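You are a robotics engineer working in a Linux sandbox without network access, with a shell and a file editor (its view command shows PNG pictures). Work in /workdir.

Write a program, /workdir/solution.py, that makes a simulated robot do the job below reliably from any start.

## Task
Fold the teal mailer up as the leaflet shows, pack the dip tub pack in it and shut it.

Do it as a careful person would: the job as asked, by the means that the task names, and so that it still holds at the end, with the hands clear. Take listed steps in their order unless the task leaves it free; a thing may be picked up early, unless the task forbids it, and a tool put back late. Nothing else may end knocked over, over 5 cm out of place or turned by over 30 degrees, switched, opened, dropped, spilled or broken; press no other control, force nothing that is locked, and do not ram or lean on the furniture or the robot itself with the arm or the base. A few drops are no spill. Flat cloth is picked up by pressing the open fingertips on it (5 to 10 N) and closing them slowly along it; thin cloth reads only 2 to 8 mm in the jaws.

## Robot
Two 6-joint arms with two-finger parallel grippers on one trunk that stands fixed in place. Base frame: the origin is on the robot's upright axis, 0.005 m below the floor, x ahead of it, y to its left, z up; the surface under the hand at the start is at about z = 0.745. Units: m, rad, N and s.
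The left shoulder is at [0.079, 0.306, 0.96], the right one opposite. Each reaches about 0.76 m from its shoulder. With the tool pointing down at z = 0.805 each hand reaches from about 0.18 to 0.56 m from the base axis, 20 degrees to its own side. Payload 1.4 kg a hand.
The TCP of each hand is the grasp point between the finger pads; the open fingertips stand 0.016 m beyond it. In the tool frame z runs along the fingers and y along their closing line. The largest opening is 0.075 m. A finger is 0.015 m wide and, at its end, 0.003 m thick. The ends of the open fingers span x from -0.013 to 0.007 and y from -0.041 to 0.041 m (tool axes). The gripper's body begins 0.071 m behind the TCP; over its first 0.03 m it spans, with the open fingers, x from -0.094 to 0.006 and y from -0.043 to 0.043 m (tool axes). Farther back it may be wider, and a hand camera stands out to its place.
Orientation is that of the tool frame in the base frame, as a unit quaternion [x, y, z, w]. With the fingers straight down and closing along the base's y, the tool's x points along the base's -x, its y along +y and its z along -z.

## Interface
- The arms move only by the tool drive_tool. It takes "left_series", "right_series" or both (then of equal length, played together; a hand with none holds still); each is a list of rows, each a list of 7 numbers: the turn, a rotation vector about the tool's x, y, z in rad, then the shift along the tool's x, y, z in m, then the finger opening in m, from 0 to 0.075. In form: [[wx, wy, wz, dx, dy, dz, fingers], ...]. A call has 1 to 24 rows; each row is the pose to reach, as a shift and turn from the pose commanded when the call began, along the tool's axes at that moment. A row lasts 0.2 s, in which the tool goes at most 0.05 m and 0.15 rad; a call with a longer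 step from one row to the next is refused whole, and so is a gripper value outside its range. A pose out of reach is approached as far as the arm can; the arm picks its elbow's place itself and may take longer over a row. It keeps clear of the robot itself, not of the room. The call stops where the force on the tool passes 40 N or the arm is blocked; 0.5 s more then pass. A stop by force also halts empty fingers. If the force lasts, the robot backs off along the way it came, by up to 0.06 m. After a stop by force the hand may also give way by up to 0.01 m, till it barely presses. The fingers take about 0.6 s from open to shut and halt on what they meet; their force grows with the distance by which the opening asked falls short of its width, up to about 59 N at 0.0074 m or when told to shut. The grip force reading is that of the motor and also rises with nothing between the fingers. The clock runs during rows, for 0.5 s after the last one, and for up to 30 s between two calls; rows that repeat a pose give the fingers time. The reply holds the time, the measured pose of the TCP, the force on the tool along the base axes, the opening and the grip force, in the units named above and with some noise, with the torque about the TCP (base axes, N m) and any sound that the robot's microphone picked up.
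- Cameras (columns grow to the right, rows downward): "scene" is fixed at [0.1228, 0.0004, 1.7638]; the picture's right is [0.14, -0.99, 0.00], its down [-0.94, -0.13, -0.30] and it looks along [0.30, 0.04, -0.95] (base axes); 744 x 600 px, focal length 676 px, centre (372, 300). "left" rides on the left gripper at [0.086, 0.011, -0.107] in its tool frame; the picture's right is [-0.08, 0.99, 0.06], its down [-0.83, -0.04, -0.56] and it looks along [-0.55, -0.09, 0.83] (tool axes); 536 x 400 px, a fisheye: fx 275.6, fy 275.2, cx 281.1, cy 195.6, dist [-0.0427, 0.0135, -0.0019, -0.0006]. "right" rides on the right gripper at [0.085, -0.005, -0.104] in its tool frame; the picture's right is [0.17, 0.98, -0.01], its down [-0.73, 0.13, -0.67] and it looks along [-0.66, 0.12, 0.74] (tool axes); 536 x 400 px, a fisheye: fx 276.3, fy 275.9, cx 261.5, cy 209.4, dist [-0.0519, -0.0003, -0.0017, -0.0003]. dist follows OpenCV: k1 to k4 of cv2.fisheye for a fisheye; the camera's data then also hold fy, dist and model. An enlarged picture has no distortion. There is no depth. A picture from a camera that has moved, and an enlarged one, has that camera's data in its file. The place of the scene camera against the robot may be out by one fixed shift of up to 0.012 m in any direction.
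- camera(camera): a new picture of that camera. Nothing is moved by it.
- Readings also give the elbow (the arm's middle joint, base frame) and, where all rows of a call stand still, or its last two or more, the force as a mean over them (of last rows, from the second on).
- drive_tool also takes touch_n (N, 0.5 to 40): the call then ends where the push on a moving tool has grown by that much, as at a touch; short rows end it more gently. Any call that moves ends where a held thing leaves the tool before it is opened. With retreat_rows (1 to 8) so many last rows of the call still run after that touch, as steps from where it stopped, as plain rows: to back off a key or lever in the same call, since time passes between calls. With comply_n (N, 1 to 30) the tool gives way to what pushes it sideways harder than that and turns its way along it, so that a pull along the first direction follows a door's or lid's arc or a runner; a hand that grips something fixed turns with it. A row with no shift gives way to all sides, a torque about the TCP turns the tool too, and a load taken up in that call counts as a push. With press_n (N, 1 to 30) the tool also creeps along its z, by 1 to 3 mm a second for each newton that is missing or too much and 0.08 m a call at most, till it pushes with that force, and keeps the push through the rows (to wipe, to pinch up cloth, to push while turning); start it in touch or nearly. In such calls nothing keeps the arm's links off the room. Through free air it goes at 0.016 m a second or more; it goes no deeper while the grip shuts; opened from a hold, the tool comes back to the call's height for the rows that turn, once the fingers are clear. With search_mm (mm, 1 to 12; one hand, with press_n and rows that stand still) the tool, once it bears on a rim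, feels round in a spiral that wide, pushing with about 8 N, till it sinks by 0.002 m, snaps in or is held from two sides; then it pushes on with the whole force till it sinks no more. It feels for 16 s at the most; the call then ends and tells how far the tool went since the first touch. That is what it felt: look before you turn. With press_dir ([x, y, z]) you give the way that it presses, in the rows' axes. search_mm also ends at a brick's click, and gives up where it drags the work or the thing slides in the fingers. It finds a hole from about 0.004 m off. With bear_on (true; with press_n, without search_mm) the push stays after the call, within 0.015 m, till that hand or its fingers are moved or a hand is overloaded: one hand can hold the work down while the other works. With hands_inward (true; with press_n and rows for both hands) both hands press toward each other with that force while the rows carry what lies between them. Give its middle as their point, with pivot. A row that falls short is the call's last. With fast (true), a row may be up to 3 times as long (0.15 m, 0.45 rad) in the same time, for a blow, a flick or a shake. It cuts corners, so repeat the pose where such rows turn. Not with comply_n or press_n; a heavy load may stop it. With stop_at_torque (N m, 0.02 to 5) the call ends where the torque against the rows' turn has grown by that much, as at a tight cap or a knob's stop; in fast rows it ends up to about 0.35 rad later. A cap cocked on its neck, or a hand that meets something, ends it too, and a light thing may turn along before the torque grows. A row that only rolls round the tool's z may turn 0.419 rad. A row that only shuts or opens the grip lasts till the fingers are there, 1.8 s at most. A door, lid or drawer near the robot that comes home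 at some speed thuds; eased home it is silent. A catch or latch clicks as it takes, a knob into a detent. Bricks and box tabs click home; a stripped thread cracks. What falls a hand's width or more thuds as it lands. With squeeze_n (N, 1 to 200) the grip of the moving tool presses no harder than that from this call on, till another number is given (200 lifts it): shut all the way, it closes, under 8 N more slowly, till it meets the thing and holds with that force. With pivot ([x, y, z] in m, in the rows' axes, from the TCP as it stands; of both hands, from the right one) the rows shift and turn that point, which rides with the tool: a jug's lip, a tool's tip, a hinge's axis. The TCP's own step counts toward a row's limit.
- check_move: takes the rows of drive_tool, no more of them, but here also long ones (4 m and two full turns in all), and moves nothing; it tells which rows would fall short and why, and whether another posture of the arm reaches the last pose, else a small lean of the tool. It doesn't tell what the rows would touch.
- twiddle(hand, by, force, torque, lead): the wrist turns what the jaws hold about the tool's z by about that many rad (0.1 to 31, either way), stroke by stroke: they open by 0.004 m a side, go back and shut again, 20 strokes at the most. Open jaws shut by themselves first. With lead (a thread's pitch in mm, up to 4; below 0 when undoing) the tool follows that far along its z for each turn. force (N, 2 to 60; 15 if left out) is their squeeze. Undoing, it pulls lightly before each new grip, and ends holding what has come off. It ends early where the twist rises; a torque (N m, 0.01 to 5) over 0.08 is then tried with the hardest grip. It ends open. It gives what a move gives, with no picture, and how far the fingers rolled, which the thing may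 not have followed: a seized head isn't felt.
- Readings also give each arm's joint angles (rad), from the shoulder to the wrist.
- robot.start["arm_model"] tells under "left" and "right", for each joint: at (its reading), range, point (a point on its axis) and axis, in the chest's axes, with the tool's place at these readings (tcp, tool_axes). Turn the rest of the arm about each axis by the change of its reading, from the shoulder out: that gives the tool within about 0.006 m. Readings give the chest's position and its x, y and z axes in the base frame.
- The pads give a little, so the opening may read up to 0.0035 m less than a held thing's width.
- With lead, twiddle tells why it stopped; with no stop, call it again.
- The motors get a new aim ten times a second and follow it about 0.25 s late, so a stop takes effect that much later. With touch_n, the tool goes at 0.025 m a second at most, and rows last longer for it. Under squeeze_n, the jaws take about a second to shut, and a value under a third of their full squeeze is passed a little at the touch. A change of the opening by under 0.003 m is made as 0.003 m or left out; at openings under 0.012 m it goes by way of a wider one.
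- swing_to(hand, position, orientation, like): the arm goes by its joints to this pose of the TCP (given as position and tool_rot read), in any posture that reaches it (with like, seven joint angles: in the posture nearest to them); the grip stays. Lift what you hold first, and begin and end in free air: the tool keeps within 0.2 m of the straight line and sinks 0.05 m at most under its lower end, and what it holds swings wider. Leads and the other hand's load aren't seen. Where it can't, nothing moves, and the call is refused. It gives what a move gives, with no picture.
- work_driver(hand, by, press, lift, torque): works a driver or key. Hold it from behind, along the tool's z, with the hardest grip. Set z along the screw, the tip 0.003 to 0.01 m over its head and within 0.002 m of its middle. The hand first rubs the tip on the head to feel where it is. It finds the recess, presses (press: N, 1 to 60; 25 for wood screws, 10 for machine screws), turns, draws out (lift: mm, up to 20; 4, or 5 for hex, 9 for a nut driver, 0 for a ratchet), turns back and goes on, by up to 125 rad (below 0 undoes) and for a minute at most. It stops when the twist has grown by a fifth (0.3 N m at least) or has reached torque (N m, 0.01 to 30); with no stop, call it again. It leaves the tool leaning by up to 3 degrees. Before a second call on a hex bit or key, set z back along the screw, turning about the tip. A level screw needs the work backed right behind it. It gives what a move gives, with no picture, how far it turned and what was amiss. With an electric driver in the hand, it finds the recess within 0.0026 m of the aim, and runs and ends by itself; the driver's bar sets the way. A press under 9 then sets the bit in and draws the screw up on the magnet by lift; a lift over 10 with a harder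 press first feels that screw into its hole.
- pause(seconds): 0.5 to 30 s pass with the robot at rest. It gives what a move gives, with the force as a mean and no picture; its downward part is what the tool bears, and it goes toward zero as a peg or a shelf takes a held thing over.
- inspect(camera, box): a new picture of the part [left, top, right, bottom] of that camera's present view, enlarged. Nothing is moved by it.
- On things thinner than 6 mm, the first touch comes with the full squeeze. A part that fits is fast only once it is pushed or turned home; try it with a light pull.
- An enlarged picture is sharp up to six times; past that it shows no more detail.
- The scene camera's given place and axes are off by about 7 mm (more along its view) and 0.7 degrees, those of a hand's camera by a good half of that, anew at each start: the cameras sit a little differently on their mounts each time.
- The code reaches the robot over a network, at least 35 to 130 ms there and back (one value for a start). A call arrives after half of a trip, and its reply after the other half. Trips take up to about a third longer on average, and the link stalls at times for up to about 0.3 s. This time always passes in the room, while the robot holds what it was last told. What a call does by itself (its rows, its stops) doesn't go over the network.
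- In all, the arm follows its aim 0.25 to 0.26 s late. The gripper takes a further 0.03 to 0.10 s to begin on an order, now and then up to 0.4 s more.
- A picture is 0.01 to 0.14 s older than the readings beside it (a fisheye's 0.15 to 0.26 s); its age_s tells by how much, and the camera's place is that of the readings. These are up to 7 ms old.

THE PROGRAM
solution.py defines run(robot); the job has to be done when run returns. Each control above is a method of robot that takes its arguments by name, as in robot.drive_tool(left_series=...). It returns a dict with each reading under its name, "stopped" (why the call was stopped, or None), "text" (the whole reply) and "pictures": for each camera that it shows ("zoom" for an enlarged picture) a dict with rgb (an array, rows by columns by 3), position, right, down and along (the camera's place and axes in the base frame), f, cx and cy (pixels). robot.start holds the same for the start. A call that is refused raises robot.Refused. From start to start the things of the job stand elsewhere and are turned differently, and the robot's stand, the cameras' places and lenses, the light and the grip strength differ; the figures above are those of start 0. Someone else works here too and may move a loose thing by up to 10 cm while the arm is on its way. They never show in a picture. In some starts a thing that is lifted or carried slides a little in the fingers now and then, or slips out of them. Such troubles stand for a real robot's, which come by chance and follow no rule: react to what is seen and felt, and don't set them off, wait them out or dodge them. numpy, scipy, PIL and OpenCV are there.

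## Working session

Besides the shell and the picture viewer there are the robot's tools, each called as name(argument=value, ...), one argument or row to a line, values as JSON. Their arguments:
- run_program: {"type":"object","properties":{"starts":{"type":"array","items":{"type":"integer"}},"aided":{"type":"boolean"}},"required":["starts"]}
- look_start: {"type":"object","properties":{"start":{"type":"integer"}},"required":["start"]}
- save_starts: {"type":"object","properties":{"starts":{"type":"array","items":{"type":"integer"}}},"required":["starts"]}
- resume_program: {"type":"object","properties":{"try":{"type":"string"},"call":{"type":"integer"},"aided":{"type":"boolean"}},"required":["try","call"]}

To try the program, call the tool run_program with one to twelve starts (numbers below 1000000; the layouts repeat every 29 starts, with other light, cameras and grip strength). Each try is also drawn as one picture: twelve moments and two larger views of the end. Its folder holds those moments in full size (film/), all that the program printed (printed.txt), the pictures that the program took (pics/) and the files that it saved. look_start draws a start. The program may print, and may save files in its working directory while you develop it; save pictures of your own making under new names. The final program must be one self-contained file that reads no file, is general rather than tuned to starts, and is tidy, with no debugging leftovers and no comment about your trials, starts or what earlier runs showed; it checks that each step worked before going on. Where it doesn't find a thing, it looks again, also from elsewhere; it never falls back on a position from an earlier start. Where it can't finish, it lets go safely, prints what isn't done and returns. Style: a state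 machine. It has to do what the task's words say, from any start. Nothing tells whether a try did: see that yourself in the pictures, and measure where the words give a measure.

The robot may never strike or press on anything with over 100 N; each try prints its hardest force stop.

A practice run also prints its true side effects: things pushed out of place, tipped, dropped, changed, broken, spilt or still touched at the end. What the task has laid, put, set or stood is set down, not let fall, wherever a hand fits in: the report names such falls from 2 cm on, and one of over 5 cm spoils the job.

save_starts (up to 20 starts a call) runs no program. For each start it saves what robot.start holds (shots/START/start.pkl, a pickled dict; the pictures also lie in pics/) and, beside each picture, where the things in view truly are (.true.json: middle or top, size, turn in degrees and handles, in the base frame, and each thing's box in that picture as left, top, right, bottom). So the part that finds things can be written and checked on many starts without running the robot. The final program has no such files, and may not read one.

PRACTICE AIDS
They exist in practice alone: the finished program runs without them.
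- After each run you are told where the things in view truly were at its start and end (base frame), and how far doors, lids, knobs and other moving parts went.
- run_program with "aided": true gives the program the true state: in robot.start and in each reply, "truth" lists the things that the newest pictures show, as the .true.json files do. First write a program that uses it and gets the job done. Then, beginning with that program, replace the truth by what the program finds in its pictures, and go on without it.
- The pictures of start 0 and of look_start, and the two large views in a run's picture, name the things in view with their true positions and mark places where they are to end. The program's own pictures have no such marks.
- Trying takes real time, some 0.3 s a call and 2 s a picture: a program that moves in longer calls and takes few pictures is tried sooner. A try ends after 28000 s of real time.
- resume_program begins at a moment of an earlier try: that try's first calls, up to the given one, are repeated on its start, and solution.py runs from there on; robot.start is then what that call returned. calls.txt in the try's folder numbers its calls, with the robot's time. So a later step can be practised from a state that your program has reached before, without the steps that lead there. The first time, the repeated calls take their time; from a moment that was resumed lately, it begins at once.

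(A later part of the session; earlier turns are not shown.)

```bash
cd /workdir && cat src/a_base.py src/b_arm.py src/c_model.py
```

```text
import re
from collections import Counter, namedtuple
from copy import copy, deepcopy
from functools import lru_cache, partial

import cv2
import numpy as np
from scipy.optimize import least_squares
from scipy.spatial.transform import Rotation

SIDES = ('left', 'right')
OTHER = {'left': 'right', 'right': 'left'}
SIGN = {'left': -1, 'right': 1}
UP = np.array([0.0, 0.0, 1.0])


def parts(side, *names):
    return [f'{side} {name}' for name in names]


def vec(*values):
    return np.array(values, float)


def unit(v):
    return np.asarray(v, float) / (np.linalg.norm(v) + 1e-12)


def dots(a, b):
    return np.sum(a * b, axis=-1)


def skew(a):
    return np.array([[0, -a[2], a[1]], [a[2], 0, -a[0]], [-a[1], a[0], 0]])


def exp_rot(v):
    angle = np.linalg.norm(v) + 1e-12
    K = skew(np.asarray(v) / angle)
    return np.eye(3) + np.sin(angle) * K + (1 - np.cos(angle)) * K @ K


def log_rot(R):
    return Rotation.from_matrix(R).as_rotvec()


def rot_x(degrees):
    return exp_rot([np.radians(degrees), 0, 0])


def rot_y(degrees):
    return exp_rot([0, np.radians(degrees), 0])


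def rot_z(degrees):
    return exp_rot([0, 0, np.radians(degrees)])


def tool_axes(z, x):
    z = unit(z)
    x = unit(np.asarray(x, float) - z * np.dot(x, z))
    return np.column_stack([x, np.cross(z, x), z])


def aim(heading, dip, roll=0):
    """A tool that points inward (-x), turned toward +y by heading and down by dip; roll lifts its camera."""
    level = tool_axes([-1, 0, 0], [0, -1, 0])
    return rot_z(-heading) @ rot_y(-dip) @ rot_x(-roll) @ level


def down(lean):
    """A tool that points down and closes along y. It leans outward (+x), where its camera is."""
    return tool_axes(rot_y(lean) @ -UP, [1, 0, 0])


def finger(axes, toward, gap):
    """The tip, in tool axes, of the finger that stands toward a direction."""
    return vec(0, gap / 2 * np.sign(axes[:, 1] @ toward), 0)

USUAL_TABLE = 741
TIP = vec(0, 0, 16)
STIFFNESS = vec(80, 80, 80, 10, 10, 10) * 1000
DROOP = vec(0, -2.5, -2.5, 0, -1, -1.5) / 1000
SAG = vec(0, 1.5, 1, 8, 8, 8) * 9e-6
HAND_CENTRE = vec(-35, 0, -116)
HULL = vec([-94, 20, -60], [-94, -20, -60], [88, 0, -124], [-94, 45, -116], [-94, -45, -116],
           [6, 45, -87], [6, -45, -87], [6, 45, -116], [6, -45, -116], [-44, 0, -186])
OVER_TABLE = vec(12, 12, 40, 12, 12, 12, 12, 12, 12, 47, 47, 47, 47)
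SHELF_EDGE = vec(148, 0, 832)
OFF_BODY = vec(*[49] * 9, *[66] * 4, *[80] * 10)
CARRIED_BY = np.vstack([np.ones((len(HULL), 6)), np.tri(6, k=-1)[3:]])
EXACT, IN_PLANE, LOOSE = vec(600, 600, 600), vec(600, 10, 600), vec(10, 10, 10)
EASY_BEND = (0.8, 1.3, 0.8, 1.57, 0)
STRETCH = vec(0, 0.007, -0.014, 0.007, 0, 0)

Goal = namedtuple('Goal', 'point axes gap force at firm', defaults=(None, None, None, np.zeros(3), None, None))


class Trouble(Exception):
    """A step did not go as planned."""


class Frame:
    """A place to describe motions from. Its axes may be mirrored, so that one description serves both hands."""

    def __init__(self, origin, axes):
        self.origin, self.axes = np.array(origin, float), np.array(axes, float)

    def world(self, point):
        return self.origin + np.asarray(point, float) @ self.axes.T

    def local(self, point):
        return (point - self.origin) @ self.axes

    def __call__(self, point=None, axes=None, gap=None, force=(0, 0, 0), at=None, firm=None):
        if axes is not None:
            axes = tool_axes(self.axes @ axes[:, 2], self.axes @ axes[:, 0])
        if point is not None:
            point = self.world(point)
            at = np.zeros(3) if at is None else at * vec(1, np.sign(np.linalg.det(self.axes)), 1)
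        return Goal(point, axes, gap, self.axes @ force, at, firm)


class Arm:
    def __init__(self, start, side):
        model, self.side = start['arm_model'][side], side
        chest, turn = vec(*start['chest position']) * 1000, np.array(start['chest axes']).T
        joints = {key: np.delete(model[key], 2, 0) for key in ('at', 'range', 'point', 'axis')}
        self.zero = joints['at']
        self.low, self.high = joints['range'].T
        self.low[1] = max(self.low[1], -0.25)
        self.points = joints['point'] * 1000 @ turn.T + chest
        self.axes = np.array([unit(turn @ axis) for axis in joints['axis']])
        self.tool = Rotation.from_matrix(turn @ np.array(model['tool_axes']).T).as_matrix()
        self.tip = turn @ model['tcp'] * 1000 + chest + self.tool @ TIP
        self.offset, self.base, self.table, self.caution = np.zeros(6), self.displaced(), USUAL_TABLE, 0

    def displaced(self, error=np.zeros(6)):
        """The base frame as it moves along with an arm whose shoulder is shifted and turned by that error."""
        R = exp_rot(error[3:])
        return Frame(self.points[0] + error[:3] - R @ self.points[0], R)

    def chain(self, q, base=None):
        base = base or self.base
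        R, shift, points, axes = base.axes, base.origin, np.zeros((6, 3)), np.zeros((6, 3))
        for i in range(6):
            points[i], axes[i] = R @ self.points[i] + shift, R @ self.axes[i]
            R = R @ exp_rot(self.axes[i] * (q[i] - self.zero[i]))
            shift = points[i] - R @ self.points[i]
        return R @ self.tip + shift, R @ self.tool, points, axes

    def sag(self, q):
        """How far the hand's weight bends the joints beyond their readings."""
        tip, R, points, axes = self.chain(q)
        return -SAG * np.cross(axes, tip + R @ HAND_CENTRE - points)[:, 2]

    def true(self, q):
        return q + self.offset + self.sag(q)

    def pose(self, q=None):
        return self.chain(self.true(self.q) if q is None else q)[:2]

    def recalibrate(self, offset, base, table):
        self.offset, self.base, self.table = offset, self.displaced(base), table
        tip, R = self.pose(self.true(self.row[0]))
        self.goal = self.goal._replace(point=tip + R @ self.goal.at, axes=R)

    def levers(self, q):
        tip, _, points, axes = self.chain(q)
        return np.cross(axes, tip - points)

    def read(self, reply):
        self.q = np.delete(reply[self.side + '_joint angles'], 2)
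        self.gap = reply[self.side + '_grip_width'] * 1000

    def restart(self, command):
        self.command, self.way = command, np.sign(command - self.q)
        self.goal = Goal(*self.pose(), self.gap, np.zeros(3), np.zeros(3), LOOSE)
        self.row = self.q, self.gap, np.zeros(3)

    def misfit(self, q, goal):
        """How far a posture is from the goal, and how deep in the table, the robot's shelf and the joints' ends."""
        tip, R, points, axes = self.chain(q)
        point = tip + R @ goal.at
        hull = np.vstack([tip + HULL @ R.T, points[3:]])
        moves = np.cross(axes, hull[:, None] - points) * CARRIED_BY[..., None]
        low = np.minimum(hull[:, 2] - self.table - OVER_TABLE, 0)
        aimed = self.base.local(hull) + (np.cross(axes, tip - points) @ goal.force / STIFFNESS - self.offset) @ moves
        away = np.vstack([np.maximum(aimed - SHELF_EDGE, 0) * [1, 0, 1], aimed[:len(HULL)] - self.points[1]])
        distance = np.linalg.norm(away, axis=1) + 1e-9
        near = np.minimum(distance - OFF_BODY - self.caution, 0)
        past = q - np.clip(q, self.low + self.offset + 0.09, self.high + self.offset - 0.09)
        errors = np.r_[3 * (point - goal.point), goal.firm * log_rot(goal.axes.T @ R), low, near, 300 * past]
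        half = goal.axes @ exp_rot(errors[3:6] / goal.firm / 2)
        slopes = np.vstack([3 * np.cross(axes, point - points).T, goal.firm[:, None] * (axes @ half).T,
                            moves[..., 2] * (low < 0)[:, None],
                            np.einsum('ijk,ik->ij', np.vstack([moves, moves[:len(HULL)]]), away)
                             * ((near < 0) / distance)[:, None],
                            np.diag(300 * (past != 0))])
        return errors, slopes

    def solve(self, goal, q=None):
        """The true joint angles, sought from q on, that meet a goal best, and what they leave unmet (mm)."""
        if q is None:
            x, y, _ = goal.point - 120 * goal.axes[:, 2] - self.points[0]
            q = vec(np.arctan2(y * SIGN[self.side], x), *EASY_BEND)
        errors, slopes = self.misfit(q, goal)
        damping = 30.0
        for _ in range(150):
            step = -np.linalg.solve(slopes.T @ slopes + damping * np.eye(6), slopes.T @ errors)
            if np.abs(step).max() < 1e-4:
                break
            trial = q + step * min(1, 0.3 / np.abs(step).max())
            e, s = self.misfit(trial, goal)
            trial = trial - np.linalg.solve(s.T @ s + 3000 * np.eye(6), s.T @ e)
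            e, s = self.misfit(trial, goal)
            if e @ e < errors @ errors:
                q, errors, slopes, damping = trial, e, s, damping / 3
            else:
                damping = damping * 5 + 30
        return q, np.linalg.norm(errors * np.r_[np.ones(3), 0.35 * (goal.firm > 100), np.full(len(errors) - 6, 0.4)])

    def slack(self, q):
        return vec(5, 11 + 16 * max(0, np.sin(q[1])), 12, 12, 13, 10) / 1000

    def push(self):
        """The force that the fingertips exert, from how far the joints trail their command."""
        band = self.slack(self.q)
        lag = (self.command - self.q - DROOP) / band - self.way
        return np.linalg.lstsq(self.levers(self.q) / (STIFFNESS * band)[:, None], lag, rcond=None)[0]

    def lag(self):
        tip, R = self.pose()
        return self.goal.point - tip - R @ self.goal.at

    def force_for(self, shift):
        levers = self.levers(self.q)
        return np.linalg.solve(levers.T / STIFFNESS @ levers + np.eye(3) / 2, shift)

    def plan(self, goals, step, by_joints=False):
        """Rows of (joint readings, gap, force) through the goals, and the last goal as it will be met."""
        last, q, rows = self.goal, self.true(self.q), []
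        for goal in goals:
            if goal.axes is not None and goal.firm is None:
                goal = goal._replace(firm=LOOSE)
            goal = Goal(*[old if new is None else new for old, new in zip(last, goal)])
            begin = q
            end, unmet = self.solve(goal, None if by_joints else q)
            if unmet > 16:
                raise Trouble(f'the {self.side} hand cannot reach {goal.point.round()}')
            goal = goal._replace(axes=self.pose(end)[1])
            turn = log_rot(last.axes.T @ goal.axes)
            swing = np.abs(end - begin)
            count = max(1, np.linalg.norm(goal.point - last.point) / step, np.linalg.norm(turn) / 0.1,
                        np.linalg.norm(goal.force - last.force) / 2.5, abs(goal.gap - last.gap) / 20,
                        by_joints * max(swing[:3].sum() / 0.07, swing.sum() / 0.13))
            for t in np.linspace(0, 1, int(np.ceil(count)) + 1)[1:]:
                between = Goal(*[a + (b - a) * t for a, b in zip(last, goal)])
                between = between._replace(axes=last.axes @ exp_rot(turn * t), firm=np.minimum(last.firm, goal.firm))
                direct = begin + (end - begin) * t + np.sin(np.pi * t) * self.caution * STRETCH
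                q = direct if by_joints or t == 1 else self.solve(between, q)[0]
                rows.append((2 * q - self.true(q), between.gap, between.force))
            last = goal
        return rows, last

    def commands(self, rows, q):
        """Joint commands that lead the soft, sticking joints along the rows, in steps that the robot accepts."""
        last, way, commands = self.command, self.way, []
        for row in rows:
            wanted, gap, force = row
            change = wanted - q
            moves = (np.abs(change) > 0.002) | (change * way > 0)
            way, q = np.where(moves, np.sign(change), way), np.where(moves, wanted, q)
            command = wanted + DROOP + way * self.slack(q) + self.levers(wanted) @ force / STIFFNESS
            command = np.clip(command, self.low + 0.01, self.high - 0.01)
            (p0, R0), (p1, R1) = self.pose(last), self.pose(command)
            count = int(max(np.linalg.norm(p1 - p0) / 45, np.linalg.norm(log_rot(R0.T @ R1)) / 0.14)) + 1
            commands += [(last + (command - last) * (i + 1) / count, gap, way, row) for i in range(count)]
            last = command
        return commands

    def series(self, commands):
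        """The commands as rows for drive_tool."""
        p0, R0 = self.pose(self.command)
        rows, turn = [], np.zeros(3)
        for q, gap, *_ in commands:
            p, R = self.pose(q)
            shift, shortest = R0.T @ (p - R @ TIP - p0) + TIP, log_rot(R0.T @ R)
            turn = shortest - 2 * np.pi * unit(shortest) * (np.linalg.norm(shortest - turn) > np.pi)
            rows.append(np.r_[turn, shift / 1000, np.clip(gap, 0, 75) / 1000].tolist())
        return rows


class Hands:
    def __init__(self, robot):
        self.robot, self.clicks = robot, 0
        self.arms = {side: Arm(robot.start, side) for side in SIDES}
        self.take(robot.start)
        for arm in self.arms.values():
            arm.restart(arm.q)

    def take(self, reply):
        self.reply = reply
        self.clicks += reply.get('heard', '').count('click')
        for arm in self.arms.values():
            arm.read(reply)

    def series(self, commands, numbers):
        return {side + '_series': self.arms[side].series([rows[min(i, len(rows) - 1)] for i in numbers])
                for side, rows in commands.items()}

    def go(self, goals, step=30, by_joints=False, **options):
        """Move one hand or both through their goals, step mm a row."""
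        for caution in (0, 8, 16, 28):
            for side in goals:
                self.arms[side].caution = caution
            plans = {side: self.arms[side].plan(path, step, by_joints) for side, path in goals.items()}
            commands = {side: self.arms[side].commands(rows, self.arms[side].q) for side, (rows, _) in plans.items()}
            count = max(map(len, commands.values())) + 1
            samples = np.linspace(0, count - 1, min(count, 24)).round().astype(int)
            text = self.robot.check_move(**self.series(commands, samples))['text']
            if 'short' not in text:
                break
        else:
            raise Trouble('the robot is in its own way')
        while count:
            self.take(self.robot.drive_tool(**self.series(commands, range(min(count, 24))), **options))
            stop = self.reply['stopped'] or re.search('out of reach.*|$', self.reply['text'])[0]
            done = int(re.search(r'row (\d+)|$', stop)[1] or 24) if stop else 24
            count = max(0, count - done)
            for side, rows in commands.items():
                arm = self.arms[side]
                arm.command, _, arm.way, arm.row = rows[:done][-1]
                commands[side] = rows[done:] or rows[-1:]
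            if stop and 'left the tool' not in stop:
                for arm in self.arms.values():
                    arm.restart(arm.q)
                raise Trouble('a move was ' + stop)
            if stop:
                for side, arm in self.arms.items():
                    arm.command = arm.q
                    commands[side] = arm.commands([row for *_, row in commands.get(side, [[arm.row]])], arm.row[0])
                count = max(map(len, commands.values())) + 1
        for side, (_, goal) in plans.items():
            self.arms[side].goal = goal

    def move(self, side, *goals, **options):
        self.go({side: goals}, **options)

    def follow(self, side, goals, limit, **options):
        """Go through the goals one by one, adding up to limit newtons where the hand lags behind."""
        arm, extra = self.arms[side], np.zeros(3)
        for goal in goals:
            for _ in range(3):
                self.move(side, goal._replace(force=goal.force + extra), **options)
                lag = arm.lag()
                extra += 0.7 * arm.force_for(lag)
                extra *= limit / max(limit, np.linalg.norm(extra))
                if np.linalg.norm(lag) < 5:
                    break

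    def settle(self, side):
        """Accept the place where the hand has come to rest as its goal."""
        arm = self.arms[side]
        tip, R = arm.pose()
        arm.goal = arm.goal._replace(point=tip + R @ arm.goal.at)
        return arm.goal.point

    def wait(self, seconds):
        self.take(self.robot.pause(seconds=seconds))

    def park(self, side):
        arm = self.arms[side]
        position, R = vec(200, -500 * SIGN[side], 980), tool_axes(-UP, [-0.6, SIGN[side], 0])
        self.take(self.robot.swing_to(hand=side, position=(position / 1000).tolist(),
                                      orientation=Rotation.from_matrix(R).as_quat().tolist()))
        arm.restart(arm.solve(arm.base(position, R, at=-TIP, firm=EXACT), arm.q)[0])


RIM = 6.6
PARTS = ('front ear', 'back ear', 'outer', 'rim', 'inner', 'wing')
PANELS = ['floor', 'front', 'back', 'lid', 'flap'] + [f'{side} {part}' for side in SIDES for part in PARTS]
PARENT = [0, 0, 0, 2, 3, 1, 2, 0, 7, 8, 3, 1, 2, 0, 13, 14, 3]
CARRIES = np.linalg.matrix_power(np.eye(len(PANELS)) + np.eye(len(PANELS))[:, PARENT], 3) > 0
USUAL_SIZE = vec(99, 54, 59)


def mirrored(outline, factors):
    return np.roll(np.array(outline, float)[::-1], 2, 0) * factors


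def outlines(a, w, H):
    """The panels of a flat blank (x to the right, y to the lid) whose floor measures 2a by 2w and whose walls
    are H high. Each outline runs anticlockwise and begins with the panel's hinge."""
    top, far = w + H, 3 * w + H - 3
    wall, lid, flap = a - 3, a - 10.7, a - 15.7
    ear, wing, radius = w - 4.5, H - 9.7, 0.42 * (H - 6)
    rim, inner, end = a + H, a + H + RIM, a + 2 * H + RIM - 1.2
    arc = [vec(np.cos(t), np.sin(t)) for t in np.linspace(0, np.pi, 9)]
    corner = vec(flap - radius, far + H - 6 - radius) + radius * np.array(arc[:5])
    notch = vec(0, -top) + 11 * np.array(arc[::-2])
    back_ear = [(wall, top - 1.5), (wall, w + 3), (wall + ear - 4, w + 3), (wall + ear, w + 7),
                (wall + ear, w + 0.705 * H), (wall + ear / 2, top - 3.5)]
    taper = vec((0.45, 0.11), (0.7, 0.23), (1, 0.445)) * (wing, far - top) + (lid, top)
    middle = [[(-a, -w), (a, -w), (a, w), (-a, w)],
              [(wall, -w), (-wall, -w), (-wall, -top), *notch, (wall, -top)],
              [(-wall, w), (wall, w), (wall, top), (-wall, top)],
              [(-lid, top), (lid, top), (lid, far), (-lid, far)],
              [(-flap, far), (flap, far), *corner, *corner[::-1] * (-1, 1)]]
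    right = [mirrored(back_ear, (1, -1)), back_ear,
             [(a, w + 1.3), (a, -w - 1.3), (rim, -w - 1.3), (rim, w + 1.3)],
             [(rim, w - 2.7), (rim, 2.7 - w), (inner, 3 - w), (inner, w - 3)],
             [(inner, w - 3), (inner, 3 - w), (end, 5.8 - w), (end, w - 5.8)],
             [(lid, far - 7), (lid, top + 2.5), (lid + 0.15 * wing, top + 3.5), *taper, (lid + wing, far - 24.5)]]
    return [np.array(outline, float) for outline in middle + [mirrored(part, (-1, 1)) for part in right] + right]


@lru_cache(4)
def stencils(*size):
    """One image a panel, a pixel a millimetre, with the floor's middle at (300, 300)."""
    images = np.zeros((len(PANELS), 650, 650), np.uint8)
    for image, outline in zip(images, outlines(*size)):
        cv2.fillPoly(image, [np.int32(np.round(outline + 300))], 1)
    return images > 0


def edge_samples():
    """Points along the panels' edges: the panel, the mix of corners, the way outward and whether it is a fold."""
    shapes, samples = outlines(*USUAL_SIZE), []
    corners = np.split(np.eye(sum(map(len, shapes))), np.cumsum([len(shape) for shape in shapes]))
    for panel, shape in enumerate(shapes):
        children = [np.float32(child) for child, parent in zip(shapes[1:], PARENT[1:]) if parent == panel]
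        for i in range(len(shape)):
            along = shape[i] - shape[i - 1]
            outward, count = unit([along[1], -along[0], 0]), max(1, round(np.linalg.norm(along) / 6))
            for t in (np.arange(count) + 0.5) / count:
                beyond = shape[i] - t * along + outward[:2] / 2
                if all(cv2.pointPolygonTest(child, tuple(beyond), False) < 0 for child in children):
                    samples.append((panel, (1 - t) * corners[panel][i] + t * corners[panel][i - 1], outward, i == 1))
    return [np.array(column) for column in zip(*samples)]


EDGE_PANEL, EDGE_MIX, EDGE_OUTWARD, EDGE_IS_FOLD = edge_samples()


class Mailer:
    """The mailer's shape. Its values are the size (3), the table's height, the place of the back
    wall's hinge (x, y, yaw), its lift off the table (z, pitch, roll) and the angles of the hinges."""

    def __init__(self, values):
        self.size, (table, x, y, yaw, lift, pitch, roll) = values[:3], values[3:10]
        self.outlines = outlines(*self.size)
        R = rot_z(yaw) @ rot_y(-roll) @ rot_x(-pitch)
        axes, origins = [R], [vec(x, y, table + 1.5 + lift) - R[:, 1] * self.size[1]]
        for outline, parent, angle in zip(self.outlines[1:], PARENT[1:], values[10:]):
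            hinge, along = np.r_[outline[0], 0], unit(np.r_[outline[1] - outline[0], 0])
            axes.append(axes[parent] @ exp_rot(along * np.radians(angle)))
            origins.append(origins[parent] + (axes[parent] - axes[-1]) @ hinge)
        self.axes, self.origins = np.array(axes), np.array(origins)
        self.corners = [origin + outline @ R[:, :2].T for origin, outline, R in zip(origins, self.outlines, axes)]
        self.points = EDGE_MIX @ np.vstack(self.corners)

    def frame(self, side='right', panel='floor'):
        """The frame in which that panel lies as in the flat blank, with x toward that side."""
        i = PANELS.index(panel)
        return Frame(self.origins[i], self.axes[i] * (SIGN[side], 1, 1))

    def depths(self, eye, points):
        """How far behind each point the line of sight first meets a panel."""
        rays = (points - eye) @ self.axes
        eyes = (eye - self.origins)[:, None] @ self.axes
        reach = -eyes[..., 2] / (rays[..., 2] + 1e-9)
        hit = np.clip(eyes[..., :2] + reach[..., None] * rays[..., :2] + 300.5, 0, 649).astype(int)
        meets = stencils(*self.size.round())[np.arange(len(PANELS))[:, None], hit[..., 1], hit[..., 0]] & (reach > 0)
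        return (np.where(meets, reach, np.inf).min(0) - 1) * np.linalg.norm(points - eye, axis=1)

    def edges(self, eye, focal):
        """Where teal ends as seen from the eye: the points, the way out of the teal, and which of them show."""
        axes, distance = self.axes[EDGE_PANEL], np.linalg.norm(eye - self.points, axis=1)
        sight = (eye - self.points) / distance[:, None]
        outward = np.einsum('ijk,ik->ij', axes, EDGE_OUTWARD)
        face = axes[..., 2] * np.sign(dots(axes[..., 2], sight) + 1e-9)[:, None]
        cut = dots(outward, sight) * ~EDGE_IS_FOLD
        across = np.cross(np.cross(face, outward), sight)
        length = np.linalg.norm(across, axis=1) + 1e-9
        across *= (np.sign(dots(across, outward - np.sign(cut)[:, None] * face)) / length)[:, None]
        points = self.points + 1.5 * np.where(EDGE_IS_FOLD[:, None], across, face)
        outer = self.depths(eye, points + (3 + 3 * np.maximum(cut, 0))[:, None] * across)
        inner = self.depths(eye, points - 2 * across)
        bare = np.isinf(outer) | ((outer > -6) & (cut > 0.3) & (3 * cut * focal / distance > 2))
        return points, across, bare & np.isfinite(inner) & (self.depths(eye, points) > -4) & (length > 0.3)
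```

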